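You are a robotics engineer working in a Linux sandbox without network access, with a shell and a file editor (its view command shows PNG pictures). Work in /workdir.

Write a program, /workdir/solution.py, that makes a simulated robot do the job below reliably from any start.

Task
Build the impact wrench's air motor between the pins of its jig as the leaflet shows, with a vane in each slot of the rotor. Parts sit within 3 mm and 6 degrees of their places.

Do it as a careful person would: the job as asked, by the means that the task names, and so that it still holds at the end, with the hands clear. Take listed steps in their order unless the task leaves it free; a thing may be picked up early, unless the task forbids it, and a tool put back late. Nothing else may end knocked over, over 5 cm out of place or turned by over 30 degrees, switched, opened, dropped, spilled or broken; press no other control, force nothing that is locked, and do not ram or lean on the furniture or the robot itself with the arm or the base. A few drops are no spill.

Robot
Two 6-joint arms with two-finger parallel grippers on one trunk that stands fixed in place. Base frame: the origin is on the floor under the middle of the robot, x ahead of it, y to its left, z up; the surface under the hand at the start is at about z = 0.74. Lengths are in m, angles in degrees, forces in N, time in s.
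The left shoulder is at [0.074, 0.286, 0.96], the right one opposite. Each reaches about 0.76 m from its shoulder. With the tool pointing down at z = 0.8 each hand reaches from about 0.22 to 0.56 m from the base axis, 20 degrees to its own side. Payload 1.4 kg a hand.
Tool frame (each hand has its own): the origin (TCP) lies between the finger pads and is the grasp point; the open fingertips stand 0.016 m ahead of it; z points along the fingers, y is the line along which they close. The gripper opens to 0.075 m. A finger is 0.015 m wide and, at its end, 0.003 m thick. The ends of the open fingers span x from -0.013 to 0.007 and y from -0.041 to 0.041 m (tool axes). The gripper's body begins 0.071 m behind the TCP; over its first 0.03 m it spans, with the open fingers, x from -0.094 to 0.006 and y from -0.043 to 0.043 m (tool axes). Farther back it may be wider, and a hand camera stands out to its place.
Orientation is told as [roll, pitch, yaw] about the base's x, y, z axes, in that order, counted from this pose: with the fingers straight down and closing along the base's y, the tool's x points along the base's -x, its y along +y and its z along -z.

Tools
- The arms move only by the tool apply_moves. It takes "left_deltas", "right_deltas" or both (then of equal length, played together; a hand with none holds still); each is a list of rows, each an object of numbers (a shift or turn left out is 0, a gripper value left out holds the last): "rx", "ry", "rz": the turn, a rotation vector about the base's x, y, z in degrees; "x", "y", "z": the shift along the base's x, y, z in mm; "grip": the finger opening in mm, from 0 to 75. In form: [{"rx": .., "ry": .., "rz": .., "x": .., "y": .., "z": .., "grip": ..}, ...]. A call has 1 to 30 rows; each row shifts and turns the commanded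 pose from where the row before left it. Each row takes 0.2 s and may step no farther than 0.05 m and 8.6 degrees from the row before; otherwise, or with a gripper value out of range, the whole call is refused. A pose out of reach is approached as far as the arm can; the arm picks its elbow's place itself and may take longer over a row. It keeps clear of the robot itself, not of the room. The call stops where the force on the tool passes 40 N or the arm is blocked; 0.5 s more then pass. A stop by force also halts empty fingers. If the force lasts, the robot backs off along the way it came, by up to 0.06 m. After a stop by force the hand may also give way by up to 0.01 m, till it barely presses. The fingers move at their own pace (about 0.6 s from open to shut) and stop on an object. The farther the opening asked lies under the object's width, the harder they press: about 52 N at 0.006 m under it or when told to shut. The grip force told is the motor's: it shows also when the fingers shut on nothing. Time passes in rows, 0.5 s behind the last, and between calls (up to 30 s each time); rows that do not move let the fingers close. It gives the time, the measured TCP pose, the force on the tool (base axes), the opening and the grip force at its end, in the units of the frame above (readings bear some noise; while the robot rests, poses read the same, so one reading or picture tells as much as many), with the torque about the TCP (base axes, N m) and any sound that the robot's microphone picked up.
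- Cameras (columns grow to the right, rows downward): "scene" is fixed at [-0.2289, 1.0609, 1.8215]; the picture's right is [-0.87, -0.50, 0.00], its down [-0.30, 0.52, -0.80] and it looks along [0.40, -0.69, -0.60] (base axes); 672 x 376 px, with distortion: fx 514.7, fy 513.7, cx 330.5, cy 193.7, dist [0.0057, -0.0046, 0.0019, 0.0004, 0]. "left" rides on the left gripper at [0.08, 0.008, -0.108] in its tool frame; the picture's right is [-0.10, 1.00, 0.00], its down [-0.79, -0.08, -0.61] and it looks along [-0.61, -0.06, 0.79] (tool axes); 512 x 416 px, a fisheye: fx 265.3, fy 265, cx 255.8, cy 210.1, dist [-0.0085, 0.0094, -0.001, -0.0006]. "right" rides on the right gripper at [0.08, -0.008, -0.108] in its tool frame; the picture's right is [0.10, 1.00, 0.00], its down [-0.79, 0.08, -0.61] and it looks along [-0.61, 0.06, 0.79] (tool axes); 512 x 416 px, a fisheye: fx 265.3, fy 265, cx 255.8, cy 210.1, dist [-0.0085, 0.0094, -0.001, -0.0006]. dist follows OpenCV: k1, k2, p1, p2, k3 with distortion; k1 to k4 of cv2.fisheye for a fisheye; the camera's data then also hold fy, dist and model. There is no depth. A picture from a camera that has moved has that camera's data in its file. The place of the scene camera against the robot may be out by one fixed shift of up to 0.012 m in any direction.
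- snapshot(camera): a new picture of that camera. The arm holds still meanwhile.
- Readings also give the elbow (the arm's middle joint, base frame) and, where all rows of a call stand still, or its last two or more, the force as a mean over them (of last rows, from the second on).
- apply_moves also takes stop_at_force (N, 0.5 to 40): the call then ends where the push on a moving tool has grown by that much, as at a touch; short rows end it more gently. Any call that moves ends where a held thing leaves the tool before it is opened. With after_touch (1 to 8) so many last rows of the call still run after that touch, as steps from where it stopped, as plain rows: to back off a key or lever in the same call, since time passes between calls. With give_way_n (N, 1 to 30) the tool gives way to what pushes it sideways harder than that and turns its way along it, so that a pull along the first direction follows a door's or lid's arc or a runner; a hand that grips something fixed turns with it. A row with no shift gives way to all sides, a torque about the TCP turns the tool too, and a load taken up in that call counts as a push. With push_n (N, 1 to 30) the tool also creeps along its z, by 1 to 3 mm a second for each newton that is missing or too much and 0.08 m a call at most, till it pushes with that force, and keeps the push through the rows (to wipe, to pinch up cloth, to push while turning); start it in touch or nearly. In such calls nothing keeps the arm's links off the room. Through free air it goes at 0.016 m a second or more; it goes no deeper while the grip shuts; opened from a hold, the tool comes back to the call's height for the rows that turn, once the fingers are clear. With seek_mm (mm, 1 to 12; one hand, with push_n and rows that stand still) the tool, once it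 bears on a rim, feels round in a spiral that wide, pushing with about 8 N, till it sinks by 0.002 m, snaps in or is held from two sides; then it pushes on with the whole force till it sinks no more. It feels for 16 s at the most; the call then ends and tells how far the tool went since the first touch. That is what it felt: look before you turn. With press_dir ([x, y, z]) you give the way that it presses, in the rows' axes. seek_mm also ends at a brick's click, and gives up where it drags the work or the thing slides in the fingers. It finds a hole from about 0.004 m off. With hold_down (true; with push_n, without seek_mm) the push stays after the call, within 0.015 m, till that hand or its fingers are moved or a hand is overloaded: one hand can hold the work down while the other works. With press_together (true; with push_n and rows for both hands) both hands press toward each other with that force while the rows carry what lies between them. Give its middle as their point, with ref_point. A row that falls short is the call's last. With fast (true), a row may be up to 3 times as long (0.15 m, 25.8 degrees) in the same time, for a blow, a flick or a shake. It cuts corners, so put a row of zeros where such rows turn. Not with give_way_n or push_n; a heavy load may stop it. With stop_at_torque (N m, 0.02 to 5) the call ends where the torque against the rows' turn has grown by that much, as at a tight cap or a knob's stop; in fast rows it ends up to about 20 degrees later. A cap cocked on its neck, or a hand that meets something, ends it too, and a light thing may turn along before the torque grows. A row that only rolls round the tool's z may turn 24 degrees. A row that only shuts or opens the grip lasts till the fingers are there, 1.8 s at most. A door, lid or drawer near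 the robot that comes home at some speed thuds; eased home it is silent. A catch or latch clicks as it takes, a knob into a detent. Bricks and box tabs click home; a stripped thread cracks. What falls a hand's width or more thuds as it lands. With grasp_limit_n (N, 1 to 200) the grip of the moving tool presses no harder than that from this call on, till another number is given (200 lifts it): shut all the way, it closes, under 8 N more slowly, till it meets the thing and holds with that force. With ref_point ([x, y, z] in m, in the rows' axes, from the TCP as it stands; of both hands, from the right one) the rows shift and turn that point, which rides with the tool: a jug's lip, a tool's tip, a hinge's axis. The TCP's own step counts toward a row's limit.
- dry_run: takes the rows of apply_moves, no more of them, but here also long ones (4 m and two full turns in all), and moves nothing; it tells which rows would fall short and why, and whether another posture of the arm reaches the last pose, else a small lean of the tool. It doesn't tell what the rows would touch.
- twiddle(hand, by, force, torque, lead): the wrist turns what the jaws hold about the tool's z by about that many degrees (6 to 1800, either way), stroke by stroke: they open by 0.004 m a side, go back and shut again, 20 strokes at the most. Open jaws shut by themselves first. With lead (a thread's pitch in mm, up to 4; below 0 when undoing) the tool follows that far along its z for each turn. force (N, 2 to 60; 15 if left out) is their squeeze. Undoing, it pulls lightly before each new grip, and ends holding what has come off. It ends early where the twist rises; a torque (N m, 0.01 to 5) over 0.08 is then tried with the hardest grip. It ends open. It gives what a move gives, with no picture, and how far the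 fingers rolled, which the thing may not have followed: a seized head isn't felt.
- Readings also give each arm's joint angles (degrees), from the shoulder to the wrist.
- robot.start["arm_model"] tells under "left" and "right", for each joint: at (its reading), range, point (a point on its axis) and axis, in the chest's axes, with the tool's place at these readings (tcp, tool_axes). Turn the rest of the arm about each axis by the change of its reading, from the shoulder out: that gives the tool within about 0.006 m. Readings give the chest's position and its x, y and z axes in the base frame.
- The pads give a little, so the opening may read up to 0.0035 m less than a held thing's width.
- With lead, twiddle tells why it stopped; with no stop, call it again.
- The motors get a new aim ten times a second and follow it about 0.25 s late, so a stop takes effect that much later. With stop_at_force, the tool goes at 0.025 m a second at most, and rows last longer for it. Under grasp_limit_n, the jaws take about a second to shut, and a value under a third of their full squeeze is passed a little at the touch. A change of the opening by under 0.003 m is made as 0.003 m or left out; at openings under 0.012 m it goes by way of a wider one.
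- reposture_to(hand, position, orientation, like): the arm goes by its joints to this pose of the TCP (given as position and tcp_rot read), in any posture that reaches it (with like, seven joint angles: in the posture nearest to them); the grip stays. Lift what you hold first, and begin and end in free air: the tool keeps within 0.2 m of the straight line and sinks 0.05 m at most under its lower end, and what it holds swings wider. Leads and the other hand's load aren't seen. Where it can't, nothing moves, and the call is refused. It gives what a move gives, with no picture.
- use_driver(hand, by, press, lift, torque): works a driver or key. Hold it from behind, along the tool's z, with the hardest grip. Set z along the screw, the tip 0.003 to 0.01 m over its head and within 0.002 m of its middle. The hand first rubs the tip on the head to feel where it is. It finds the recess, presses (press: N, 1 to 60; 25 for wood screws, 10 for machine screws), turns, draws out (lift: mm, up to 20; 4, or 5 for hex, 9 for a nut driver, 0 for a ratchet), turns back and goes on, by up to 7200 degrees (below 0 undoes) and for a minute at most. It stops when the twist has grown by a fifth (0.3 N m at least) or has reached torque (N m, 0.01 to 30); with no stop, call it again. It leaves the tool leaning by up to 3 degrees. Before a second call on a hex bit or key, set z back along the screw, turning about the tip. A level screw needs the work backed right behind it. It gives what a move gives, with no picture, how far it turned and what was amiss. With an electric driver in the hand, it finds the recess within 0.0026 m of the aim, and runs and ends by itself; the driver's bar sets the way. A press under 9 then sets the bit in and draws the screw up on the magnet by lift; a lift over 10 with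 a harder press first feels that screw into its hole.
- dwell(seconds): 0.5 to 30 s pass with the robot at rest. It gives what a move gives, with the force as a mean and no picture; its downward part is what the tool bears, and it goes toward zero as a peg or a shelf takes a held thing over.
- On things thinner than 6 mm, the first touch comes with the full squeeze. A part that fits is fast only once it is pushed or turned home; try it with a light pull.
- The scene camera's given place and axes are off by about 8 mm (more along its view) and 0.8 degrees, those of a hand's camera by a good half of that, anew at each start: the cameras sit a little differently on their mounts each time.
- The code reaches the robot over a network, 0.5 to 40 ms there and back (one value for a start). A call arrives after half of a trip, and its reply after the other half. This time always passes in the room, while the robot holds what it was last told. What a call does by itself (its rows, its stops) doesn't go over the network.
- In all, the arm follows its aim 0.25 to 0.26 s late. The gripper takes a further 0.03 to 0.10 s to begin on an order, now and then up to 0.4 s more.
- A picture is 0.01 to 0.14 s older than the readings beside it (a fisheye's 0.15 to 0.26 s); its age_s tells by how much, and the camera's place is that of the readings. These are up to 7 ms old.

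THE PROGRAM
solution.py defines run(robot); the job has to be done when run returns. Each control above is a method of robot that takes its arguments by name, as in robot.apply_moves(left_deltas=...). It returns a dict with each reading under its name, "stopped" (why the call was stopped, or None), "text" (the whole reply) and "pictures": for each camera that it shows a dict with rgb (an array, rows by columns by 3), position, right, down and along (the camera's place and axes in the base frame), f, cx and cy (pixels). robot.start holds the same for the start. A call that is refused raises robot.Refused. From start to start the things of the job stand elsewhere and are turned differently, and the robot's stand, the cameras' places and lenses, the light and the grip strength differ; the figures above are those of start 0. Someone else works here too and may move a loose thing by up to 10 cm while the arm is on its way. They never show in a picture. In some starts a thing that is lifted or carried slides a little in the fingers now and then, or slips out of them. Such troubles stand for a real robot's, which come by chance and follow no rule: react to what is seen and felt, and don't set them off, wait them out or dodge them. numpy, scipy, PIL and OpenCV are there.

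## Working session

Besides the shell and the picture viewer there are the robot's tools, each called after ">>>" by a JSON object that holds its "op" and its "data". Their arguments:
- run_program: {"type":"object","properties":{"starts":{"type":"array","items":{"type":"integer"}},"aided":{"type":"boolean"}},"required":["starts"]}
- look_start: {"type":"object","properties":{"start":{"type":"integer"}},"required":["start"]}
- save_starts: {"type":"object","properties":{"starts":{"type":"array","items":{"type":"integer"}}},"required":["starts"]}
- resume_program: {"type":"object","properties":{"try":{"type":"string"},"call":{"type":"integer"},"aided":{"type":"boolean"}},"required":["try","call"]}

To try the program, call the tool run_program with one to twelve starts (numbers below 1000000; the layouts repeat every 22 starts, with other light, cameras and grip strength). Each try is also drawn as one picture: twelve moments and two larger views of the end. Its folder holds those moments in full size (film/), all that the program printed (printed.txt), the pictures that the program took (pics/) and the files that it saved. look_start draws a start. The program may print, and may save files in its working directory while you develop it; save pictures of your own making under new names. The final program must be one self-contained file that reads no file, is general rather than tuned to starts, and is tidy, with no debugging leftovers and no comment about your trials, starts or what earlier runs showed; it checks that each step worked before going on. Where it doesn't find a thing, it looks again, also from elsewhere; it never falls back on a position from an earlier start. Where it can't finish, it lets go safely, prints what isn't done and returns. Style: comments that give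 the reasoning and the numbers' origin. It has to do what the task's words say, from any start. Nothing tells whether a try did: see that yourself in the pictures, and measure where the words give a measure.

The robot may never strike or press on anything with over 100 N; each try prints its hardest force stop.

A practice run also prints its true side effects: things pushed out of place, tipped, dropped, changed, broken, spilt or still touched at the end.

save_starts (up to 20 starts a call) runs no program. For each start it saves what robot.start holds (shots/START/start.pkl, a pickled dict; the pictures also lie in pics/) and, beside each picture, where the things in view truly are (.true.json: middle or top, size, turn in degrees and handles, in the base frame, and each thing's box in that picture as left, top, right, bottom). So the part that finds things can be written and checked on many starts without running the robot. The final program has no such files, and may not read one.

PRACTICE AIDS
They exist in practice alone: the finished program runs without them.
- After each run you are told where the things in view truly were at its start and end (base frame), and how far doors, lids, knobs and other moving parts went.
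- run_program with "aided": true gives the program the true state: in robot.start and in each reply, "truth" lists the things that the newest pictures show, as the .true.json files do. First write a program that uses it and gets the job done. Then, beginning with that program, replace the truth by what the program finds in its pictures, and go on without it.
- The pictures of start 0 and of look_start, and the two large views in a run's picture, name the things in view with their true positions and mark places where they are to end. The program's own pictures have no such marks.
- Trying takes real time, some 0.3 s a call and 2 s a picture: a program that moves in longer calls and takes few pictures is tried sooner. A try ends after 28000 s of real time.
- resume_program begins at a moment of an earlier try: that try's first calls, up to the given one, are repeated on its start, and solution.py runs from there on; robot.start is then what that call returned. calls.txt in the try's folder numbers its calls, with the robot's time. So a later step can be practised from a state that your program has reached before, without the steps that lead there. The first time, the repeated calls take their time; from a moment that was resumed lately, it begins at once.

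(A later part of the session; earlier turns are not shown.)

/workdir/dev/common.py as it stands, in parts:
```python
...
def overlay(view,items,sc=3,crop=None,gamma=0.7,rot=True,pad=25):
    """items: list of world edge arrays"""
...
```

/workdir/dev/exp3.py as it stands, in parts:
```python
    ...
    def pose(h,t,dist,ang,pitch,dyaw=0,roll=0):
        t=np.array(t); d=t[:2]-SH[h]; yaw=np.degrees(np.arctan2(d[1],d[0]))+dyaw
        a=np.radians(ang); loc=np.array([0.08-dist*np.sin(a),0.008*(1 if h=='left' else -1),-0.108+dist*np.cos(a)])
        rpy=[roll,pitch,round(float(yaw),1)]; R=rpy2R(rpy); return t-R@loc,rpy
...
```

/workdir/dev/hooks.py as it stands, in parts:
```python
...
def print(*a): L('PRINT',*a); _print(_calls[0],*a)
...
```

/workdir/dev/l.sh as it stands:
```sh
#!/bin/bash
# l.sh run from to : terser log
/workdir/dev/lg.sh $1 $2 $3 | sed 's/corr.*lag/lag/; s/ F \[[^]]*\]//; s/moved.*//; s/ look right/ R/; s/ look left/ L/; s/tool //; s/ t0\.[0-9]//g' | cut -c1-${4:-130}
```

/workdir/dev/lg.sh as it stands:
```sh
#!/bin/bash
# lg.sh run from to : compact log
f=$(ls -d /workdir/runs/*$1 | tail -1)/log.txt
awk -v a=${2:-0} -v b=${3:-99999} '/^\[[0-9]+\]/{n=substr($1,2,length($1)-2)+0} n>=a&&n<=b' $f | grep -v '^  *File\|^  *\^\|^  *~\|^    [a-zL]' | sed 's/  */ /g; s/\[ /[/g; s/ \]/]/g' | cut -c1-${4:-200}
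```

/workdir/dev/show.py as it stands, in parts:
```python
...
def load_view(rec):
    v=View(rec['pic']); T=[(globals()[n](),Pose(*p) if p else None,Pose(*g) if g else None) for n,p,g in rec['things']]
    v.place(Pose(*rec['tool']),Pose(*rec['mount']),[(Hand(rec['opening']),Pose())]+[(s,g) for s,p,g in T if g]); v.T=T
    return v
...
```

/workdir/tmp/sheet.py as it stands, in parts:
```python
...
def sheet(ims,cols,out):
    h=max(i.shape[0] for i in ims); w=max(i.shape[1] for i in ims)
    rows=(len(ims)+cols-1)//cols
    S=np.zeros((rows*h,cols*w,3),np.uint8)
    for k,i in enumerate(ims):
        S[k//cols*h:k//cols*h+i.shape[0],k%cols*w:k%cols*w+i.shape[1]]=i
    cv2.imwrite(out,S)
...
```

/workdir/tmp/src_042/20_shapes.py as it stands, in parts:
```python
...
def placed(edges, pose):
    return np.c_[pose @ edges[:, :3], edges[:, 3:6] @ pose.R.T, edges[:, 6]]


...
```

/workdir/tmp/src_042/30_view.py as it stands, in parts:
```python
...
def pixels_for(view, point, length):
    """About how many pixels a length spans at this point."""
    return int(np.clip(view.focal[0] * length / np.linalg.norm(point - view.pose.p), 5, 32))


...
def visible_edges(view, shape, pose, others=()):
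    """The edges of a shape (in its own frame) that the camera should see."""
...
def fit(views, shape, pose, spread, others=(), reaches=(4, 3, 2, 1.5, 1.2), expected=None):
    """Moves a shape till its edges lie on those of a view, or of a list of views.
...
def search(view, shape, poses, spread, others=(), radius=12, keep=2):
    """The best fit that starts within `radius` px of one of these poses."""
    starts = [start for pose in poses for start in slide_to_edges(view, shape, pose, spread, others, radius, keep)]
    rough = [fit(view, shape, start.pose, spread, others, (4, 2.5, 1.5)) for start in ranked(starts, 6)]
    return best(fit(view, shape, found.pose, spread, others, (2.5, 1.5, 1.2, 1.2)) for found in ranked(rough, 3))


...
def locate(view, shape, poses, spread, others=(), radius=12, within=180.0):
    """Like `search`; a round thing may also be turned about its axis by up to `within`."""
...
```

>>> {"op": "run_program", "data": {"starts": [287,293,321,322,323,324,325,326], "aided": true}}

```text
start 287: the program ran to its end; ended at 927 s after 410 calls; force stops 0; side effects: none; picture: runs/043_start287/film.png
truly, at the start (base frame, m): black end plate middle [0.428, 0.088, 0.746], turned 80.0 degrees; motor cylinder middle [0.523, 0.197, 0.76], turned 137.0 degrees; slotted rotor middle [0.617, -0.073, 0.776], turned 3.0 degrees; bronze end plate middle [0.435, 0.272, 0.746], turned -178.0 degrees; fibre vane middle [0.436, -0.084, 0.764], turned -79.0 degrees; fibre vane middle [0.48, -0.076, 0.764], turned -79.0 degrees; fibre vane middle [0.443, -0.118, 0.764], turned -79.0 degrees; fibre vane middle [0.487, -0.11, 0.764], turned -79.0 degrees; fibre vane middle [0.449, -0.153, 0.764], turned -79.0 degrees; fibre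 vane middle [0.493, -0.144, 0.764], turned -79.0 degrees; chisel grease pot middle [0.396, -0.287, 0.76], turned -90.0 degrees; care kit tray middle [0.231, -0.382, 0.752], turned -90.0 degrees; vane rack middle [0.505, -0.107, 0.749], turned -79.0 degrees; red pot lid middle [0.398, -0.377, 0.745], turned 90.0 degrees; spare motor brush middle [0.471, -0.327, 0.754], turned -90.0 degrees; spare motor brush middle [0.471, -0.387, 0.754], turned -90.0 degrees
truly, at the end (base frame, m): black end plate middle [0.551, 0.055, 0.762], turned 90.0 degrees; motor cylinder middle [0.551, 0.055, 0.788], turned -90.0 degrees; slotted rotor middle [0.608, -0.096, 0.758], turned -3.0 degrees; bronze end plate middle [0.435, 0.272, 0.746], turned -178.0 degrees; fibre vane middle [0.436, -0.084, 0.764], turned -80.0 degrees; fibre vane middle [0.48, -0.076, 0.764], turned -80.0 degrees; fibre vane middle [0.442, -0.118, 0.764], turned -80.0 degrees; fibre vane middle [0.486, -0.11, 0.764], turned -80.0 degrees; fibre vane middle [0.449, -0.153, 0.764], turned -80.0 degrees; fibre vane middle [0.493, -0.145, 0.764], turned -80.0 degrees; care kit tray middle [0.231, -0.382, 0.752], turned -90.0 degrees; small oil bottle middle [0.396, -0.457, 0.783], turned -90.0 degrees; red pot lid middle [0.398, -0.377, 0.745], turned 90.0 degrees; steel planet gear middle [0.416, 0.404, 0.746], turned -90.0 degrees; chisel grease pot middle [0.396, -0.287, 0.76], turned -90.0 degrees; spare motor brush middle [0.471, -0.387, 0.754], turned -90.0 degrees
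77 the cylinder has slipped from the fingers; looking again
153 the rotor is not where it was; looking again
199 no hand can bring the rotor to its place; looking again
234 no hand can bring the rotor to its place; looking again
269 no hand can bring the rotor to its place; looking again
304 no hand can bring the rotor to its place; looking again
339 no hand can bring the rotor to its place; looking again
374 no hand can bring the rotor to its place; looking again
409 no hand can bring the rotor to its place; looking again
410 not done: rotor, vane, vane, vane, vane, vane, vane, bronze end plate

start 293: the program ran to its end; ended at 1254 s after 792 calls; force stops 0; side effects: none; picture: runs/043_start293/film.png
truly, at the start (base frame, m): black end plate middle [0.434, 0.062, 0.746], turned 62.0 degrees; motor cylinder middle [0.385, -0.106, 0.76], turned 159.0 degrees; slotted rotor middle [0.642, -0.142, 0.767], turned -37.0 degrees; bronze end plate middle [0.592, 0.179, 0.746], turned 27.0 degrees; fibre vane middle [0.453, -0.105, 0.764], turned -90.0 degrees; fibre vane middle [0.498, -0.105, 0.764], turned -90.0 degrees; fibre vane middle [0.453, -0.14, 0.764], turned -90.0 degrees; fibre vane middle [0.498, -0.14, 0.764], turned -90.0 degrees; fibre vane middle [0.453, -0.175, 0.764], turned -90.0 degrees; fibre vane middle [0.498, -0.175, 0.764], turned -90.0 degrees; chisel grease pot middle [0.396, -0.337, 0.76], turned -90.0 degrees; vane rack middle [0.516, -0.14, 0.749], turned -90.0 degrees; spare motor brush middle [0.471, -0.377, 0.754], turned -90.0 degrees; care kit tray middle [0.231, -0.432, 0.752], turned -90.0 degrees; red pot lid middle [0.398, -0.428, 0.745], turned 90.0 degrees; spare motor brush middle [0.471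, -0.437, 0.754], turned -90.0 degrees
truly, at the end (base frame, m): black end plate middle [0.551, 0.005, 0.762], turned 90.0 degrees; motor cylinder middle [0.551, 0.005, 0.788], turned -90.0 degrees; slotted rotor middle [0.551, 0.005, 0.793], turned 90.0 degrees; bronze end plate middle [0.551, 0.005, 0.814], turned -91.0 degrees; care kit tray middle [0.231, -0.432, 0.752], turned -90.0 degrees; chisel grease pot middle [0.396, -0.337, 0.76], turned -90.0 degrees; small oil bottle middle [0.396, -0.507, 0.783], turned -90.0 degrees; red pot lid middle [0.398, -0.428, 0.745], turned 90.0 degrees; spare motor brush middle [0.471, -0.377, 0.754], turned -90.0 degrees; spare motor brush middle [0.471, -0.437, 0.754], turned -90.0 degrees; black planet carrier middle [0.596, 0.412, 0.773], turned -90.0 degrees; motor pinion middle [0.596, 0.348, 0.772], turned -90.0 degrees; shaft rack middle [0.596, 0.42, 0.753], turned -90.0 degrees; vane rack middle [0.516, -0.138, 0.749], turned -89.0 degrees
792 the air motor is built

start 321: the program ran to its end; ended at 755 s after 553 calls; force stops 0; side effects: none; picture: runs/043_start321/film.png
truly, at the start (base frame, m): black end plate middle [0.51, 0.163, 0.746], turned 101.0 degrees; motor cylinder middle [0.52, 0.072, 0.76], turned -102.0 degrees; slotted rotor middle [0.62, -0.204, 0.783], turned -83.0 degrees; bronze end plate middle [0.651, 0.165, 0.746], turned -69.0 degrees; fibre vane middle [0.506, -0.182, 0.764], turned -83.0 degrees; fibre vane middle [0.551, -0.176, 0.764], turned -83.0 degrees; fibre vane middle [0.51, -0.216, 0.764], turned -83.0 degrees; fibre vane middle [0.555, -0.211, 0.764], turned -83.0 degrees; fibre vane middle [0.514, -0.251, 0.764], turned -83.0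 degrees; fibre vane middle [0.559, -0.246, 0.764], turned -83.0 degrees; steel planet gear middle [0.466, 0.408, 0.746], turned -90.0 degrees; steel planet gear middle [0.466, 0.46, 0.746], turned -90.0 degrees; steel planet gear middle [0.466, 0.356, 0.746], turned -90.0 degrees; chisel grease pot middle [0.446, -0.387, 0.76], turned -90.0 degrees; steel planet gear middle [0.466, 0.304, 0.746], turned -90.0 degrees; bronze planet gear middle [0.521, 0.403, 0.745], turned -90.0 degrees
truly, at the end (base frame, m): black end plate middle [0.601, -0.045, 0.762], turned 90.0 degrees; motor cylinder middle [0.601, -0.045, 0.788], turned -89.0 degrees; slotted rotor middle [0.601, -0.045, 0.793], turned -150.0 degrees; bronze end plate middle [0.601, -0.045, 0.814], turned -89.0 degrees; care kit tray middle [0.281, -0.482, 0.752], turned -90.0 degrees; chisel grease pot middle [0.446, -0.387, 0.76], turned -90.0 degrees; red pot lid middle [0.448, -0.478, 0.745], turned 90.0 degrees; steel planet gear middle [0.466, 0.408, 0.746], turned -90.0 degrees; steel planet gear middle [0.466, 0.356, 0.746], turned -90.0 degrees; steel planet gear middle [0.466, 0.46, 0.746], turned -90.0 degrees; small oil bottle middle [0.446, -0.557, 0.783], turned -90.0 degrees; steel planet gear middle [0.466, 0.304, 0.746], turned -90.0 degrees; spare motor brush middle [0.521, -0.427, 0.754], turned -90.0 degrees; bronze planet gear middle [0.521, 0.403, 0.745], turned -90.0 degrees; small ball bearing middle [0.521, 0.355, 0.744], turned -90.0 degrees; bronze planet gear middle [0.521, 0.455, 0.745], turned -90.0 degrees
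553 the air motor is built

start 322: the program ran to its end; ended at 1919 s after 1195 calls; force stops 0; side effects: none; picture: runs/043_start322/film.png
truly, at the start (base frame, m): black end plate middle [0.432, 0.063, 0.746], turned -136.0 degrees; motor cylinder middle [0.44, 0.189, 0.76], turned 153.0 degrees; slotted rotor middle [0.622, -0.148, 0.758], turned 87.0 degrees; bronze end plate middle [0.595, 0.113, 0.746], turned -62.0 degrees; fibre vane middle [0.418, -0.088, 0.764], turned -92.0 degrees; fibre vane middle [0.463, -0.09, 0.764], turned -92.0 degrees; fibre vane middle [0.417, -0.123, 0.764], turned -92.0 degrees; fibre vane middle [0.462, -0.125, 0.764], turned -92.0 degrees; fibre vane middle [0.415, -0.158, 0.764], turned -92.0 degrees; fibre vane middle [0.46, -0.16, 0.764], turned -92.0 degrees; steel planet gear middle [0.416, 0.406, 0.746], turned -90.0 degrees; steel planet gear middle [0.416, 0.458, 0.746], turned -90.0 degrees; vane rack middle [0.48, -0.125, 0.749], turned -92.0 degrees; steel planet gear middle [0.416, 0.354, 0.746], turned -90.0 degrees; steel planet gear middle [0.416, 0.51, 0.746], turned -90.0 degrees; chisel grease pot middle [0.396, -0.337, 0.76], turned -90.0 degrees
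truly, at the end (base frame, m): black end plate middle [0.551, 0.005, 0.762], turned -91.0 degrees; motor cylinder middle [0.551, 0.005, 0.788], turned -90.0 degrees; slotted rotor middle [0.551, 0.005, 0.793], turned -91.0 degrees; bronze end plate middle [0.551, 0.005, 0.814], turned -90.0 degrees; care kit tray middle [0.231, -0.432, 0.752], turned -90.0 degrees; chisel grease pot middle [0.396, -0.337, 0.76], turned -90.0 degrees; small oil bottle middle [0.396, -0.507, 0.783], turned -90.0 degrees; red pot lid middle [0.398, -0.427, 0.745], turned 90.0 degrees; steel planet gear middle [0.416, 0.406, 0.746], turned -90.0 degrees; steel planet gear middle [0.416, 0.458, 0.746], turned -90.0 degrees; steel planet gear middle [0.416, 0.51, 0.746], turned -90.0 degrees; spare motor brush middle [0.471, -0.377, 0.754], turned -90.0 degrees; spare motor brush middle [0.471, -0.437, 0.754], turned -90.0 degrees; small ball bearing middle [0.471, 0.405, 0.744], turned -90.0 degrees; bronze planet gear middle [0.471, 0.453, 0.745], turned -90.0 degrees; bronze planet gear middle [0.471, 0.505, 0.745], turned -90.0 degrees
41 the black end plate is not where it was; looking again
255 FORCED; looking again
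479 FORCED; looking again
732 FORCED; looking again
1195 the air motor is built

start 323: the program ran to its end; ended at 1388 s after 942 calls; force stops 0; side effects: none; picture: runs/043_start323/film.png
truly, at the start (base frame, m): black end plate middle [0.414, 0.136, 0.746], turned -109.0 degrees; motor cylinder middle [0.537, 0.15, 0.76], turned 120.0 degrees; slotted rotor middle [0.508, -0.125, 0.783], turned -79.0 degrees; bronze end plate middle [0.401, 0.016, 0.746], turned 14.0 degrees; fibre vane middle [0.392, -0.112, 0.764], turned -79.0 degrees; fibre vane middle [0.436, -0.103, 0.764], turned -79.0 degrees; fibre vane middle [0.399, -0.146, 0.764], turned -79.0 degrees; fibre vane middle [0.443, -0.138, 0.764], turned -79.0 degrees; fibre vane middle [0.406, -0.181, 0.764], turned -79.0 degrees; fibre vane middle [0.45, -0.172, 0.764], turned -79.0 degrees; steel planet gear middle [0.366, 0.406, 0.746], turned -90.0 degrees; steel planet gear middle [0.366, 0.458, 0.746], turned -90.0 degrees; steel planet gear middle [0.366, 0.354, 0.746], turned -90.0 degrees; steel planet gear middle [0.366, 0.51, 0.746], turned -90.0 degrees; bronze planet gear middle [0.421, 0.453, 0.745], turned -90.0 degrees; small ball bearing middle [0.421, 0.405, 0.744], turned -90.0 degrees
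truly, at the end (base frame, m): black end plate middle [0.501, 0.005, 0.762], turned -90.0 degrees; motor cylinder middle [0.501, 0.005, 0.788], turned -90.0 degrees; slotted rotor middle [0.501, 0.005, 0.793], turned 29.0 degrees; bronze end plate middle [0.401, 0.016, 0.746], turned 14.0 degrees; fibre vane middle [0.423, -0.049, 0.76], turned -78.0 degrees; chisel grease pot middle [0.346, -0.337, 0.76], turned -90.0 degrees; care kit tray middle [0.181, -0.432, 0.752], turned -90.0 degrees; small oil bottle middle [0.346, -0.507, 0.783], turned -90.0 degrees; red pot lid middle [0.348, -0.428, 0.745], turned 90.0 degrees; steel planet gear middle [0.366, 0.406, 0.746], turned -90.0 degrees; steel planet gear middle [0.366, 0.354, 0.746], turned -90.0 degrees; steel planet gear middle [0.366, 0.458, 0.746], turned -90.0 degrees; spare motor brush middle [0.421, -0.377, 0.754], turned -90.0 degrees; steel planet gear middle [0.366, 0.51, 0.746], turned -90.0 degrees; spare motor brush middle [0.421, -0.437, 0.754], turned -90.0 degrees; small ball bearing middle [0.421, 0.405, 0.744], turned -90.0 degrees
176 FORCED; looking again
337 FORCED; looking again
574 FORCED; looking again
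785 a vane is not to be found; looking again
811 a vane is not to be found; looking again
837 a vane is not to be found; looking again
863 a vane is not to be found; looking again
889 a vane is not to be found; looking again
915 a vane is not to be found; looking again
941 a vane is not to be found; looking again
942 not done: vane, bronze end plate

start 324: the program ran to its end; ended at 1067 s after 735 calls; force stops 0; side effects: none; picture: runs/043_start324/film.png
truly, at the start (base frame, m): black end plate middle [0.372, 0.136, 0.746], turned 120.0 degrees; motor cylinder middle [0.47, 0.339, 0.76], turned 137.0 degrees; slotted rotor middle [0.46, -0.115, 0.783], turned -95.0 degrees; bronze end plate middle [0.47, 0.222, 0.746], turned -31.0 degrees; fibre vane middle [0.353, -0.071, 0.764], turned -95.0 degrees; fibre vane middle [0.397, -0.075, 0.764], turned -95.0 degrees; fibre vane middle [0.35, -0.106, 0.764], turned -95.0 degrees; fibre vane middle [0.395, -0.11, 0.764], turned -95.0 degrees; fibre vane middle [0.347, -0.141, 0.764], turned -95.0 degrees; fibre vane middle [0.392, -0.144, 0.764], turned -95.0 degrees; chisel grease pot middle [0.346, -0.287, 0.76], turned -90.0 degrees; vane rack middle [0.413, -0.111, 0.749], turned -95.0 degrees; care kit tray middle [0.181, -0.382, 0.752], turned -90.0 degrees; spare motor brush middle [0.421, -0.327, 0.754], turned -90.0 degrees; red pot lid middle [0.348, -0.377, 0.745], turned 90.0 degrees; spare motor brush middle [0.421, -0.387, 0.754], turned -90.0 degrees
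truly, at the end (base frame, m): black end plate middle [0.501, 0.055, 0.762], turned 90.0 degrees; motor cylinder middle [0.501, 0.055, 0.788], turned -90.0 degrees; slotted rotor middle [0.501, 0.055, 0.793], turned -149.0 degrees; bronze end plate middle [0.47, 0.222, 0.746], turned -31.0 degrees; fibre vane middle [0.336, -0.131, 0.759], turned 1.0 degrees; small oil bottle middle [0.346, -0.457, 0.783], turned -90.0 degrees; red pot lid middle [0.348, -0.377, 0.745], turned 90.0 degrees; care kit tray middle [0.181, -0.382, 0.752], turned -90.0 degrees; steel planet gear middle [0.366, 0.404, 0.746], turned -90.0 degrees; chisel grease pot middle [0.346, -0.287, 0.76], turned -90.0 degrees; spare motor brush middle [0.421, -0.387, 0.754], turned -90.0 degrees; spare motor brush middle [0.421, -0.327, 0.754], turned -90.0 degrees; small ball bearing middle [0.421, 0.455, 0.744], turned -90.0 degrees; steel planet gear middle [0.366, 0.56, 0.746], turned -90.0 degrees; knurled nut middle [0.476, 0.49, 0.749], turned 90.0 degrees; bronze planet gear middle [0.421, 0.607, 0.745], turned -90.0 degrees
166 FORCED; looking again
390 FORCED; looking again
543 a vane is not to be found; looking again
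578 a vane is not to be found; looking again
604 a vane is not to be found; looking again
630 a vane is not to be found; looking again
656 a vane is not to be found; looking again
682 a vane is not to be found; looking again
708 a vane is not to be found; looking again
734 a vane is not to be found; looking again
735 not done: vane, bronze end plate

start 325: the program ran to its end; ended at 1673 s after 1086 calls; force stops 0; side effects: none; picture: runs/043_start325/film.png
truly, at the start (base frame, m): black end plate middle [0.447, 0.164, 0.746], turned -135.0 degrees; motor cylinder middle [0.458, 0.265, 0.76], turned 7.0 degrees; slotted rotor middle [0.583, -0.098, 0.762], turned -102.0 degrees; bronze end plate middle [0.393, 0.047, 0.746], turned -54.0 degrees; fibre vane middle [0.391, -0.06, 0.764], turned -94.0 degrees; fibre vane middle [0.436, -0.063, 0.764], turned -94.0 degrees; fibre vane middle [0.389, -0.094, 0.764], turned -94.0 degrees; fibre vane middle [0.434, -0.098, 0.764], turned -94.0 degrees; fibre vane middle [0.386, -0.129, 0.764], turned -94.0 degrees; fibre vane middle [0.431, -0.133, 0.764], turned -94.0 degrees; chisel grease pot middle [0.346, -0.287, 0.76], turned -90.0 degrees; vane rack middle [0.452, -0.099, 0.749], turned -94.0 degrees; spare motor brush middle [0.421, -0.327, 0.754], turned -90.0 degrees; care kit tray middle [0.181, -0.382, 0.752], turned -90.0 degrees; red pot lid middle [0.348, -0.377, 0.745], turned 90.0 degrees; spare motor brush middle [0.421, -0.387, 0.754], turned -90.0 degrees
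truly, at the end (base frame, m): black end plate middle [0.501, 0.055, 0.762], turned -90.0 degrees; motor cylinder middle [0.501, 0.055, 0.788], turned -90.0 degrees; slotted rotor middle [0.5, 0.055, 0.793], turned -150.0 degrees; bronze end plate middle [0.393, 0.047, 0.746], turned -54.0 degrees; fibre vane middle [0.361, -0.008, 0.76], turned -93.0 degrees; small oil bottle middle [0.346, -0.457, 0.783], turned -90.0 degrees; red pot lid middle [0.348, -0.377, 0.745], turned 90.0 degrees; care kit tray middle [0.181, -0.382, 0.752], turned -90.0 degrees; steel planet gear middle [0.366, 0.404, 0.746], turned -90.0 degrees; chisel grease pot middle [0.346, -0.287, 0.76], turned -90.0 degrees; spare motor brush middle [0.421, -0.387, 0.754], turned -90.0 degrees; spare motor brush middle [0.421, -0.327, 0.754], turned -90.0 degrees; small ball bearing middle [0.421, 0.455, 0.744], turned -90.0 degrees; motor pinion middle [0.546, 0.398, 0.772], turned -90.0 degrees; black planet carrier middle [0.546, 0.462, 0.773], turned -90.0 degrees; shaft rack middle [0.546, 0.47, 0.753], turned -90.0 degrees
343 FORCED; looking again
527 FORCED; looking again
742 FORCED; looking again
929 a vane is not to be found; looking again
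955 a vane is not to be found; looking again
981 a vane is not to be found; looking again
1007 a vane is not to be found; looking again
1033 a vane is not to be found; looking again
1059 a vane is not to be found; looking again
1085 a vane is not to be found; looking again
1086 not done: vane, bronze end plate

start 326: the program ran to its end; ended at 1412 s after 909 calls; force stops 0; side effects: none; picture: runs/043_start326/film.png
truly, at the start (base frame, m): black end plate middle [0.384, 0.111, 0.746], turned 101.0 degrees; motor cylinder middle [0.493, 0.127, 0.76], turned -112.0 degrees; slotted rotor middle [0.548, -0.147, 0.758], turned -123.0 degrees; bronze end plate middle [0.391, 0.025, 0.746], turned -100.0 degrees; fibre vane middle [0.371, -0.062, 0.764], turned -110.0 degrees; fibre vane middle [0.414, -0.078, 0.764], turned -110.0 degrees; fibre vane middle [0.359, -0.095, 0.764], turned -110.0 degrees; fibre vane middle [0.402, -0.111, 0.764], turned -110.0 degrees; fibre vane middle [0.347, -0.128, 0.764], turned -110.0 degrees; fibre vane middle [0.39, -0.143, 0.764], turned -110.0 degrees; vane rack middle [0.419, -0.117, 0.749], turned -110.0 degrees; chisel grease pot middle [0.346, -0.337, 0.76], turned -90.0 degrees; spare motor brush middle [0.421, -0.377, 0.754], turned -90.0 degrees; care kit tray middle [0.181, -0.432, 0.752], turned -90.0 degrees; red pot lid middle [0.348, -0.427, 0.745], turned 90.0 degrees; steel planet gear middle [0.366, 0.354, 0.746], turned -90.0 degrees
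truly, at the end (base frame, m): black end plate middle [0.501, 0.005, 0.762], turned 90.0 degrees; motor cylinder middle [0.501, 0.005, 0.788], turned -90.0 degrees; slotted rotor middle [0.502, 0.005, 0.793], turned -30.0 degrees; bronze end plate middle [0.391, 0.025, 0.746], turned -100.0 degrees; fibre vane middle [0.355, -0.016, 0.741], turned -101.0 degrees; chisel grease pot middle [0.346, -0.337, 0.76], turned -90.0 degrees; care kit tray middle [0.181, -0.432, 0.752], turned -90.0 degrees; small oil bottle middle [0.346, -0.507, 0.783], turned -90.0 degrees; red pot lid middle [0.348, -0.427, 0.745], turned 90.0 degrees; steel planet gear middle [0.366, 0.406, 0.746], turned -90.0 degrees; steel planet gear middle [0.366, 0.354, 0.746], turned -90.0 degrees; steel planet gear middle [0.366, 0.458, 0.746], turned -90.0 degrees; spare motor brush middle [0.421, -0.377, 0.754], turned -90.0 degrees; spare motor brush middle [0.421, -0.437, 0.754], turned -90.0 degrees; small ball bearing middle [0.421, 0.405, 0.744], turned -90.0 degrees; bronze planet gear middle [0.421, 0.453, 0.745], turned -90.0 degrees
195 FORCED; looking again
354 FORCED; looking again
567 FORCED; looking again
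752 a vane is not to be found; looking again
778 a vane is not to be found; looking again
804 a vane is not to be found; looking again
830 a vane is not to be found; looking again
856 a vane is not to be found; looking again
882 a vane is not to be found; looking again
908 a vane is not to be found; looking again
909 not done: vane, bronze end plate
```

```bash
cd /workdir; dev/l.sh 043_start287 135 200 170 | head -40; python dev/show.py 043_start287 4 380 140:156 Rotor
```

```text
[135] L A [-7.1 -5.4 110.4] lag [-3.1 -1.1 -4.4] open 53.4 held [-0.8 0.1 75.9] y-89.8
[135] miss [-0.1 -0.8 -1.6 0.2 0.1 0.2]
[135] << lower -1.6
[135] >> seat [0. 0. 28.] y-90.0
[135] >> lower [0. 0. 28.] y-90.0
[138] L A [-6.4 -5.2 63.] lag [-2.5 -1.6 -2.3] open 53.4 held [0.2 0.5 28.7] y-90.2
[138] miss [-0.5 0.2 0.7 0.5 0.4 -0.2]
[138] << lower 0.7
[138] >> let_go
[142] L A [-4.1 -4.7 98.5] lag [-0.1 -0.4 -2.2] open 63.5 
[142] see_seated cylinder True 0.56/216 [-0.4 -0.3 28.] y-88.7 
[142] STEP ['rotor'] 8 
[142] plan rotor right merit 64 pick yaw 3 lean 42 set yaw 30 lean 40 goal [0. 0. 28.] y30.0 0.9s
[142] >> close_on
[147] R A [61.2 -124.5 100.2] lag [-2.7 1.5 1.4] open 33.4 
[147] see rotor True 0.73/283 [73.2 -124.4 8.7] y5.0 t1.7 
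[150] R - [67.4 -125.6 79.4] lag [-0.3 1.5 1.9] open 33.4 
[150] see rotor True 0.43/282 [78.7 -126.1 1.4] y4.7 t1.9 
[153] R - [71.8 -127.7 62.9] lag [1.5 0.9 3.2] open 33.4 
[153] see rotor False 0.29/124 [85.4 -126.3 5.5] y4.3 t1.9 
[153] << TROUBLE close_on the rotor is not where it was
[153] PRINT the rotor is not where it was; looking again
[153] STEP ['rotor'] 8 doubt
[159] L A [-0.6 0.4 120.6] lag [-1.3 -0.5 1.9] open 63.5 
[159] see_seated rotor False 0.22/56 [2.4 2.4 28.5] y4.7 
[162] L A [-0.9 -0.3 117.] lag [-1. 0.3 -0.6] open 63.5 
[162] see_seated rotor False 0.29/61 [0.6 -2.2 28.5] y4.7 
[189] find rack True [-47.7 -162. -1.8] y-80.1 t2.2 cpu 45
[189] find bronze end plate True [-117.6 217.6 2.4] y1.8 cpu 47
[192] R A [49.8 -133.3 117.5] lag [-1.1 1.2 -0.3] open 75.0 
[195] R A [54.8 -135.5 118.8] lag [1.3 1.1 1.8] open 75.0 
[199] L - [35.9 -96.7 118.1] lag [2. 2.6 0.1] open 75.0 
[199] fallen rotor [192, 195, 199] spot [54. -134. 0.] 0.49 [56.6 -128.6 16.9] y9.4 t89.3 head -94 18s
[199] find rotor True [56.6 -128.6 16.9] y9.4 t89.3 cpu 71
[199] STEP ['rotor'] 8 
[199] plan rotor none 0.0s
[199] plan rotor none 0.0s
[199] plan rotor none 0.0s
[199] plan rotor none 0.1s
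[199] plan rotor none 0.0s
```

View /workdir/tmp/a.png

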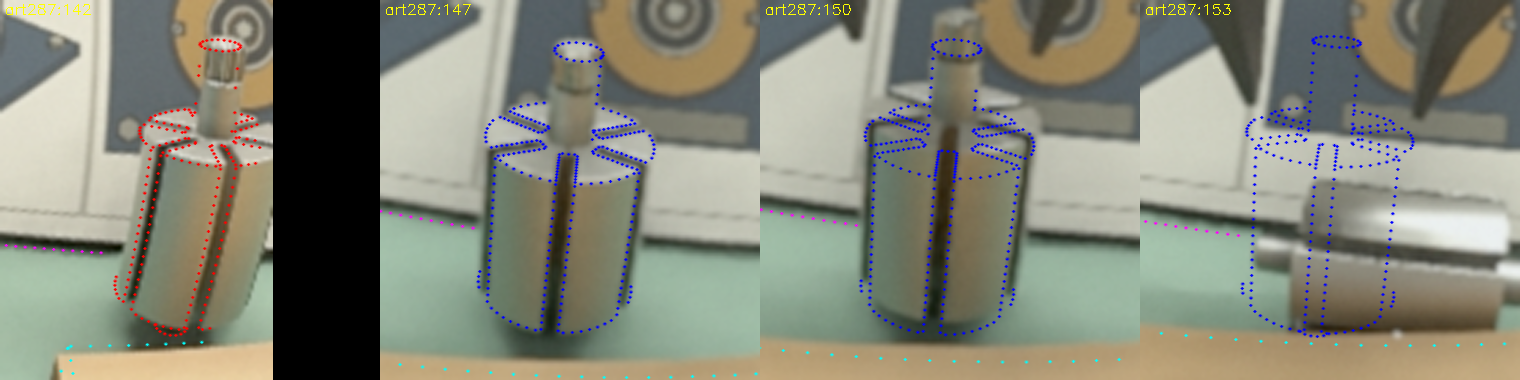

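```bash
cd /workdir && cat > tmp/q7.py <<'E'
import re,glob,numpy as np
rows=[]
for d in sorted(glob.glob('/workdir/runs/0[34]*')):
    k=None
    for l in open(d+'/log.txt'):
        if '>> close_on' in l: k=0
        if 'shut at' in l or 'TROUBLE' in l: k=None
        m=re.search(r'\[(\d+)\]\s+see (.*?) True (\S+)/(\d+) .* t(\S+) moved \[(.*)\]',l)
        if m and k is not None:
            k+=1; mv=np.array([float(x) for x in re.findall(r'-?\d+\.?\d*',m.group(6))])
            if k>1: rows.append((d[-12:],int(m.group(1)),m.group(2),k,float(m.group(3)),float(m.group(5)),np.linalg.norm(mv[:3]),mv))
for name in sorted({r[2] for r in rows}):
    R=[r for r in rows if r[2]==name]; print(name,len(R),'score',np.percentile([r[4] for r in R],[0,2,10,50]).round(2),'jump',np.percentile([r[6] for r in R],[50,90,98,100]).round(1))
    for r in R:
        if r[6]>5.5 and name!='rack' or r[6]>7: print('   ',r[0],r[1],r[3],r[4],'t',r[5],r[7])
E
python tmp/q7.py
```

```text
Traceback (most recent call last):
  File "/workdir/tmp/q7.py", line 5, in <module>
    for l in open(d+'/log.txt'):
             ~~~~^^^^^^^^^^^^^^
FileNotFoundError: [Errno 2] No such file or directory: '/workdir/runs/035_start299/log.txt'
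```

```bash
cd /workdir && sed -i "s#glob.glob('/workdir/runs/0\[34\]\*')):#glob.glob('/workdir/runs/0[34]*')):\n    if not glob.glob(d+'/log.txt'): continue#" tmp/q7.py && python tmp/q7.py
```

```text
black end plate 132 score [0.62 0.62 0.65 0.73] jump [1.1 2.6 3.4 4.1]
bronze end plate 103 score [0.38 0.43 0.51 0.57] jump [1.1 2.4 3.3 3.8]
cylinder 184 score [0.46 0.49 0.54 0.65] jump [1.  2.2 4.2 6.3]
    033_start258 109 2 0.52 t 0.4 [-3.8 -0.5  4.4 -1.5 -0.4 12.9]
    034_start299 107 3 0.67 t 0.5 [ 5.5  1.1 -0.5  0.7  0.  -0.4]
    037_start276 69 3 0.65 t 0.5 [-3.1  1.2  5.3 -0.7 -1.5  1.8]
rack 831 score [0.43 0.5  0.55 0.66] jump [0.9 2.5 3.3 5.2]
rotor 216 score [0.41 0.45 0.55 0.7 ] jump [0.9 2.9 6.4 9.9]
    034_start262 103 3 0.59 t 2.4 [ 8.5  2.3 -4.5  0.2 -0.4 -0.5]
    034_start264 103 3 0.75 t 1.7 [ 7.1  5.7 -0.2  0.6  0.2 -1. ]
    034_start264 109 5 0.74 t 0.5 [-0.1  0.5 -7.4 -0.5  1.  -0. ]
    042_start287 115 3 0.68 t 2.3 [ 3.8  1.8 -5.5  0.   0.3  1.4]
    043_start287 150 2 0.43 t 1.9 [ 5.6 -1.7 -7.4 -0.4 -0.4 -0.3]
```

```bash
cd /workdir && cat > tmp/q8.py <<'E'
import sys; sys.argv=['x']
__name__='x'
exec(open('/workdir/dev/show.py').read())
ims=[]
for run,n in (('034_start262',103),('034_start264',103),('034_start264',109),('042_start287',115),('042_start287',118),('043_start287',150)):
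    V=pickle.load(open(f'/workdir/runs/{run}/views.pkl','rb')); prev=max(k for k in V if k<n)
    v=load_view(V[n]); R,new=[(s,p) for s,p,g in v.T if isinstance(s,Rotor)][0]; old=[p for s,p,g in load_view(V[prev]).T if isinstance(s,Rotor)][0]
    known=[(s,p) for s,p,g in v.T if p and not g and s is not R]; sp=[4,4,2,1,1,4]
    a=fit(v,R,old,sp,known); b=locate(v,R,[old],sp,known,pixels_for(v,old.p,6),15); c=search(v,R,[old],sp,known,pixels_for(v,old.p,6),keep=4)
    print(run,n,'old',old.p,*['| %.2f/%d %s'%(f.score,f.count,(f.pose.p-old.p).round(1)) for f in (a,b,c)])
    ims.append(overlay(v,[placed(visible_edges(v,R,f.pose,known),f.pose) for f in (c,)],300))
sheet(ims,6,'/workdir/tmp/a.png')
E
python tmp/q8.py
```

```text
034_start262 103 old [  32.99 -146.11   21.16] | 0.39/207 [-6.5  0.5  0.4] | 0.59/196 [ 8.5  2.3 -4.5] | 0.59/200 [ 0.8  2.  -2.1]
034_start264 103 old [  15.24 -149.94   11.92] | 0.17/223 [-0.7  0.6 -0.4] | 0.75/235 [ 7.1  5.7 -0.2] | 0.29/235 [4.3 5.3 1.4]
034_start264 109 old [  22.62 -144.21   11.15] | 0.30/231 [ 0.5  0.4 -0.3] | 0.74/214 [-0.1  0.5 -7.4] | 0.71/220 [-0.8  1.7 -6.7]
042_start287 115 old [  74.36 -123.34    8.07] | 0.41/225 [-3.3 -0.3  0.3] | 0.68/239 [ 3.8  1.8 -5.5] | 0.61/221 [-3.8 -0.4 -3. ]
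042_start287 118 old [  78.18 -121.51    2.57] | 0.33/278 [-1.9  0.6 -0. ] | 0.41/262 [ 2.2  1.9 -3.2] | 0.72/261 [-2.7  0.7  5.3]
043_start287 150 old [  73.18 -124.42    8.71] | 0.71/268 [ 1.  -2.3 -0.2] | 0.43/282 [ 5.6 -1.7 -7.4] | 0.72/267 [ 0.9 -2.6 -0.3]
```

View /workdir/tmp/a.png

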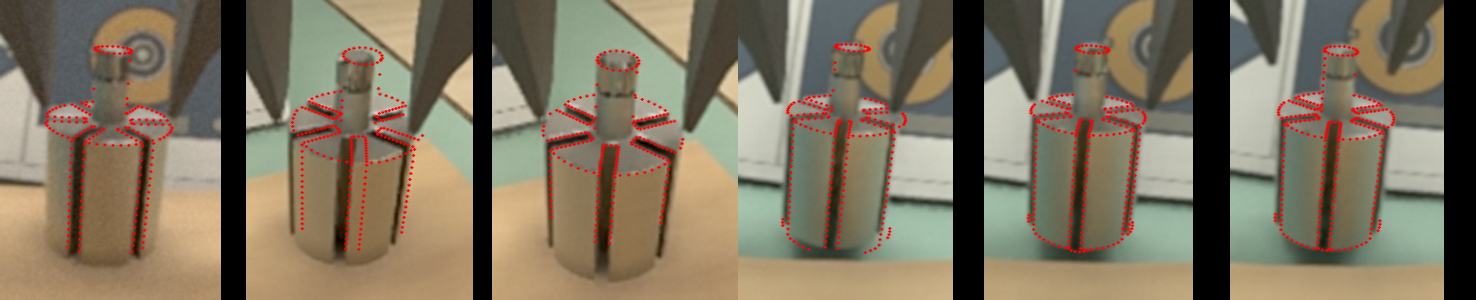

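```bash
cd /workdir && for r in 322 323 324 325 326; do echo == $r; awk '/PRINT FORCED/{f=1} f&&/find rack/{f=0; print "--"} f' runs/043_start$r/log.txt | grep -E "miss|<< |>> (enter|seat|set_down|let_go)|TROUBLE|--|False" | sed 's/  */ /g; s/\[ /[/' | awk '/miss/{printf "%s(%s %s %s) ", $1,$3,$4,$5; next} /<< lower/{printf "L "; next} {print substr($0,1,60)}' | cut -c1-400; done | head -90
```

```text
== 322
[260] >> enter [35. -62. 18.] y0.0 t0.0
[263]([0.6 5.7 -0.2) [266]([0. -1.7 -1.1) [269]([-1.8 -0.3 -0.7) [272]([-0.3 0.4 0.6) [275]([-1. 0.7 6.2) L [279]([-8.8 3. 6.4) [279] << TROUBLE lower the vane has gone down beside its pla
[279] << TROUBLE enter the vane has gone down beside its pla
[282] >> enter [35. -62. 18.] y0.0 t0.0
[285]([-0.4 -2.8 -0.9) [288]([0.2 -1.2 0.6) [291]([0.8 -1.8 -0.2) [294]([-0.3 0.1 0.4) [297]([-2.5 1.4 6.3) L [301]([-6.4 2.3 6.5) L [304]([-1.6 -2.5 -1.1) [307]([0.9 0.9 0.3) [310]([0.3 0. 0.4) [313]([-1.1 0.6 7.6) L [317]([-10.7 3.5 7.6) [317] << TROUBLE lower the vane has gone down beside its pla
[317] << TROUBLE enter the vane has gone down beside its pla
[320] >> enter [35. -62. 18.] y0.0 t0.0
[323]([1.2 0.7 -2.6) [326]([1. -1.5 -1.8) [329]([-0.8 0.5 -0.1) [332]([-0.9 -0.8 2.1) L [332] >> seat [35. -62. 4.] y0.0 t0.0
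[335]([-0.4 -0.9 1.9) L [335] >> let_go
--
[484] >> enter [0. -62. 18.] y0.0 t0.0
[487]([2.8 -0.6 -0.7) [490]([0.1 0.2 0.3) [493]([0.3 -0.2 -0.4) L [493] >> seat [0. -62. 4.] y0.0 t0.0
[496]([0.3 -0.3 -0.1) L [496] >> let_go
--
[738] >> enter [-35. -17. 18.] y0.0 t0.0
[741]([2.7 -1. -1.5) [744]([1.8 1.8 1.5) [747]([-0.6 -0.9 -0.5) [750]([-1.2 -0.3 -2.) [753]([2.7 1.8 6.8) L [757]([5.4 1. 6.8) L [760]([-1.2 0.6 0.8) [763]([1. 0.5 -0.3) [766]([0.5 0.1 0.8) [769]([-0.9 0.3 2.8) L [769] >> seat [-35. -17. 4.] y0.0 t0.0
[772]([0.9 -1. 0.4) L [772] >> let_go
--
== 323
[181] >> enter [35. -62. 18.] y0.0 t0.0
[184]([4.5 -0.4 1.7) [187]([-0.6 0.5 -2.5) [190]([0.5 0. -0.4) [193]([0.8 0. 0.1) L [193] >> seat [35. -62. 4.] y0.0 t0.0
[196]([0.3 0.1 -0.1) L [196] >> let_go
--
[342] >> enter [0. -62. 18.] y0.0 t0.0
[345]([3.7 2.2 3.4) [348]([-0.3 -1.6 -0.4) [351]([-0.1 -0.9 0.7) [354]([0.3 -0. -1.5) [357]([0.6 -0.5 -0.5) L [357] >> seat [0. -62. 4.] y0.0 t0.0
[360]([0.5 -0.4 0.4) L [360] >> let_go
--
[579] >> enter [-35. -17. 18.] y0.0 t0.0
[582]([1.8 -2.8 0.6) [585]([0.5 -0.6 -0.5) [588]([0.7 0.8 0.6) [591]([-0.4 -1.5 0.1) [594]([-0.6 0.5 0.6) [597]([2.8 0.9 7.7) L [601]([7.3 2. 7.9) L [604]([0.3 -0.9 -2.3) [607]([0.2 -0.1 -0.3) [610]([1.9 0.8 7.6) L [614]([8. 2.6 7.8) L [617]([-0.8 0.6 -2.4) [620]([-1.7 -0. -0.7) [623]([-0.9 0.1 0.7) [626]([0.4 0.8 7.5) L [631]([11.1 3.1 7.7) [631] << TROUBLE lower the vane has gone down beside its
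[631] << TROUBLE enter the vane has gone down beside its pla
[634] >> enter [-35. -17. 18.] y0.0 t0.0
[637]([-3.3 0.2 -2.4) [640]([-0.4 -0.2 -0.1) [643]([2. 0.9 7.3) L [647]([8. 2.8 7.3) L [650]([0.7 2.3 -2.5) [653]([-2. -0.5 -0.5) [656]([-4.8 2.1 2.7) [659]([3.3 -2.5 -2.9) [662]([-0.6 -0.7 -1.2) [665]([-0.5 -0.6 0.2) [668]([3.3 1.7 7.5) L [672]([8.4 2.2 7.4) L [675]([-2.8 1.2 -1.9) [678]([1.5 0.3 0.8) [681]([0.4 0. -1.5) [684]([3.6 2. 7.2) L [689]([6.4 0.5 7.2) L [689] << TROUBLE enter the vane d
[692] >> enter [-35. -17. 18.] y0.0 t0.0
[695]([-0.3 1.4 -0.1) [698]([0.2 -0.7 -0.3) [701]([0.4 0.3 0.4) [704]([2.2 1.3 7.1) L [708]([7.2 2.5 7.2) L [711]([-1.5 -0.2 -2.6) [714]([0.2 1.5 -0.1) [717]([-0.1 0.8 1.3) [720]([-0.1 -0.2 0.9) [723]([3.4 1.9 7.3) L [727]([8.4 2.8 7.3) L [730]([-0.9 1. -1.8) [733]([-0.4 -0.8 -0.9) [736]([0.7 -0.6 -1.9) [739]([-0.7 0.3 2.) [742]([1. 1.2 6.9) L [747]([11.5 2. 6.9) [747] << TROUBLE lower the vane ha
[747] << TROUBLE enter the vane has gone down beside its pla
[747] >> set_down [-80. -52. 0.] y-78.5 t0.3
[751] >> let_go
--
== 324
[171] >> enter [35. -62. 18.] y0.0 t0.0
[174]([0.1 -1.5 -1.7) [177]([0.3 0.6 0.9) [180]([-1.2 -0.6 -2.3) [183]([0.9 0.6 1.7) [186]([0.5 0.6 7.8) L [190]([4.2 1.9 7.9) L [193]([-0.6 -0.1 -1.5) [196]([-0.2 -0.1 7.7) L [200]([1.6 -1. -3.8) L [200] >> seat [35. -62. 4.] y0.0 t0.0
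[203]([-0.2 -0.6 1.2) L [203] >> let_go
--
--
== 325
[348] >> enter [35. -62. 18.] y0.0 t0.0
[351]([-1. -2.5 -0.1) [354]([-0.2 0.5 1.1) [357]([1. 1.1 8.1) L [361]([5.9 2.7 7.9) L [364]([-0.8 -0.4 -1.6) [367]([-0.4 0.2 -0.7) [370]([1.8 1.1 7.8) L [374]([7.5 3.1 7.8) L [377]([-1.4 0.7 -1.7) [380]([0.3 0.9 0.1) [383]([0.2 0.2 -0.6) [386]([-1.2 -1. 1.6) L [386] >> seat [35. -62. 4.] y0.0 t0.0
[389]([-0.2 -0.7 0.6) L [389] >> let_go
--
[532] >> enter [0. -62. 18.] y0.0 t0.0
[535]([2.4 2.6 -1.2) [538]([0.8 -1.1 -1.8) [541]([0.5 -0.2 -0.6) [544]([-0.1 -0.4 0.3) L [544] >> seat [0. -62. 4.] y0.0 t0.0
[547]([0.1 -0.3 -0.3) L [547] >> let_go
--
[747] >> enter [-35. -17. 18.] y0.0 t0.0
[750]([1.5 -1.8 -0.9) [753]([0.1 -0.5 -1.) [756]([0.7 0.5 6.4) L [760]([3. 1.4 6.3) L [763]([-0.5 -0.3 -1.2) [766]([-0.1 0.1 6.4) L [770]([4.5 2.3 6.5) L [773]([-2.3 -0.6 -2.1) [776]([1.3 -1. 0.4) [779]([0.1 -0.6 0.1) [782]([0.7 0.9 0.2) [785]([-0.2 -0.4 0.6) [788]([0.4 0.3 5.1) L [793]([3.7 2.7 5.1) L [793] << TROUBLE enter the vane doesn't go in
[796] >> enter [-35. -17. 18.] y0.0 t0.0
[799]([-1. 0.7 -2.3) [802]([-0.2 -0.4 -0.4) [805]([-0.1 0.8 6.2) L [809]([2.7 2.6 6.3) L [812]([-2.1 0. -1.4) [815]([0.2 0.6 -0.8) [818]([0.1 -0.2 0.6) [821]([0.4 0.6 6.4) L [825]([4.9 2.8 6.5) L [828]([-1.4 0.2 -1.1) [831]([0.3 0.2 -0.5) [834]([0.6 1. 6.3) L [839]([5.8 2.3 6.5) L [839] << TROUBLE enter the vane doesn't go in
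[842] >> enter [-35. -17. 18.] y0.0 t0.0
[845]([-1.4 -0.7 -1.2) [848]([0. 0.9 0.4) [851]([-0.3 1.2 -0.1) [854]([0. 0.4 -1.6) [857]([0.1 1. 6.7) L [861]([3. 1.9 6.6) L [864]([-1.9 -0.5 -0.9) [867]([-0.1 0.3 -0.1) [870]([0.1 1. 6.8) L [874]([4.5 2.8 6.7) L [877]([-1.1 -0.4 -3.) [880]([-0.1 -0.6 -1.) [883]([0.5 0.4 0.2) [886]([0.3 1. 6.7) L [891]([4.7 2.8 7.) L [891] << TROUBLE enter the vane doesn't go in
[891] >> set_down [-142. -64. 0.1] y-93.4 t1.0
[895] >> let_go
--
== 326
[200] >> enter [35. -62. 18.] y0.0 t0.0
[203]([-1.7 -1.2 -3.7) [206]([-0.3 -0. 0.2) [209]([-0.3 -0.1 -0.) L [209] >> seat [35. -62. 4.] y0.0 t0.0
[212]([-0.2 -0.5 -0.1) L [212] >> let_go
--
[359] >> enter [0. -62. 18.] y0.0 t0.0
[362]([1. 0.3 -2.3) [365]([-0.2 0.8 0.5) [368]([-0.5 0.1 -0.5) [371]([0.5 -0.3 0.8) L [371] >> seat [0. -62. 4.] y0.0 t0.0
[374]([0.6 -0.5 -0.2) L [374] >> let_go
--
[572] >> enter [-35. -17. 18.] y0.0 t0.0
[575]([3.1 -1.7 -1.1) [578]([-0.6 0.1 0.6) [581]([0.3 0.8 6.8) L [585]([4. 2.5 6.8) L [588]([0.3 -0.6 -2.4) [591]([0.2 -1.2 -2.4) [594]([-0.3 0.3 2.) [597]([0.2 0.3 6.) L [601]([4.6 2.8 5.9) L [604]([-1.4 -0.1 -1.6) [607]([0.3 0.2 -1.) [610]([0.7 0.9 5.9) L [615]([5.1 2.8 6.) L [615] << TROUBLE enter the vane doesn't go in
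[618] >> enter [-35. -17. 18.] y0.0 t0.0
[621]([-1.2 -1.8 -2.4) [624]([0.1 -0.1 -0.4) [627]([0.4 0.5 6.6) L [631]([3.5 2.1 6.7) L [634]([-0.5 0. -1.6) [637]([-0.3 0.3 0.4) [640]([0.1 0.4 6.3) L [644]([4.8 2.8 6.2) L [647]([-1.4 -0.4 -3.5) [650]([-0.4 1.4 0.8) [653]([-0.9 -1.7 -0.7) [656]([0.9 -0.2 1.9) [659]([1.1 -0.2 6.) L [664]([5.4 -0.3 5.9) L [664] << TROUBLE enter the vane doesn't go in
[667] >> enter [-35. -17. 18.] y0.0 t0.0
[670]([-2.7 0.5 -1.) [673]([-0.1 -0.7 -0.6) [676]([-0.8 0. 0.2) [679]([0.1 0.7 6.) L [683]([4.3 2.2 6.) L [686]([-0.1 0. -2.1) [689]([-0.1 -0.2 0.3) [692]([0.1 -0.3 6.1) L [696]([4.8 2.8 6.1) L [699]([-1.5 0. -1.3) [702]([-0.6 -0.7 -0.7) [705]([0.6 0.3 -0.3) [708]([1. 0.7 6.) L [713]([5.1 3. 6.) L [713] << TROUBLE enter the vane doesn't go in
[713] >> set_down [-168. -18. 0.] y-109.8 t0.4
[717] >> let_go
--
```

```bash
cd /workdir && dev/l.sh 043_start324 370 402 170 | head -40; python dev/show.py 043_start326 3 500 571,578,581; cp tmp/a.png tmp/b.png;  python dev/show.py 043_start324 4 380 380:400
```

```text
[372] L A [-0.4 -0.5 117.5] lag [-0.5 -0.2 -0.6] open 12.9 
[372] see_seated rotor True 0.61/172 [-1. -1.1 27.8] y-89.1 
[372] slot -29 0.8
[372] STEP ['vane'] 5 
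[372] plan vane left merit 97 pick yaw -94 lean 25 set yaw -90 lean 30 goal [-1. 10.8 48.3] y-90.0 t5.0 0.6s
[372] plan vane left merit 96 pick yaw -94 lean 25 set yaw -89 lean 30 goal [-1.2 10.8 48.3] y-89.1 t5.0 0.5s
[372] >> close_on
[376] L - [-153.6 -155.4 76.8] lag [0.3 0.1 0.3] open 23.9 
[376] see rack True 0.59/295 [-91.2 -165. -0.1] y-93.7 t1.2 
[379] L - [-153.4 -155.3 59.7] lag [0.1 0.2 1.9] open 23.9 
[379] see rack True 0.55/280 [-90.2 -164.3 -0.6] y-93.4 t1.4 
[382] L - [-153.3 -155. 46.8] lag [-0.9 0.1 1.2] open 23.9 
[382] see rack True 0.51/270 [-91.9 -165.9 -0.6] y-93.5 t1.4 
[385] L - [-153.4 -158.1 46.3] lag [-0.1 -1.3 0.3] open 23.9 
[385] see rack True 0.52/267 [-92. -166.1 -0.7] y-93.6 t1.3 
[386] shut at 2.1
[390] grip 0.25/53 [0. 0. 0. 0. 0. 0.]
[390] L A [-0.8 21.1 137.3] lag [-0.3 0.7 0.6] open 2.1 held [-0.7 14.7 93.8] y-88.9 t4.1
[390] PRINT FORCED; looking again
[390] STEP ['vane'] 5 doubt
[393] STOP/SOUND apply_moves stopped in row 14 (left hand): the held thing left the tool; the commanded pose is now the measured one []
[396] L A [-0.3 -0.3 118.9] lag [-0.4 0. 0.4] open 0.0 
[396] see_seated rotor True 0.58/157 [-0.4 -0.2 28.] y-91.3 
[396] slot -91 None
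[396] slot -31 0.7
[396] slot 29 None
[396] slot 89 None
[396] slot 149 None
[396] slot -151 1.5Traceback (most recent call last):
  File "/workdir/dev/show.py", line 27, in <module>
    im=draw(load_view(V[n]),int(sys.argv[3]),sys.argv[5] if len(sys.argv)>5 and sys.argv[5]!='-' else None,len(sys.argv)<7); cv2.putText(im,f'{run[-6:]}:{n}',(4,14),0,.5,(0,255,255),1); ims.append(im)
                      ~^^^
KeyError: 571
```

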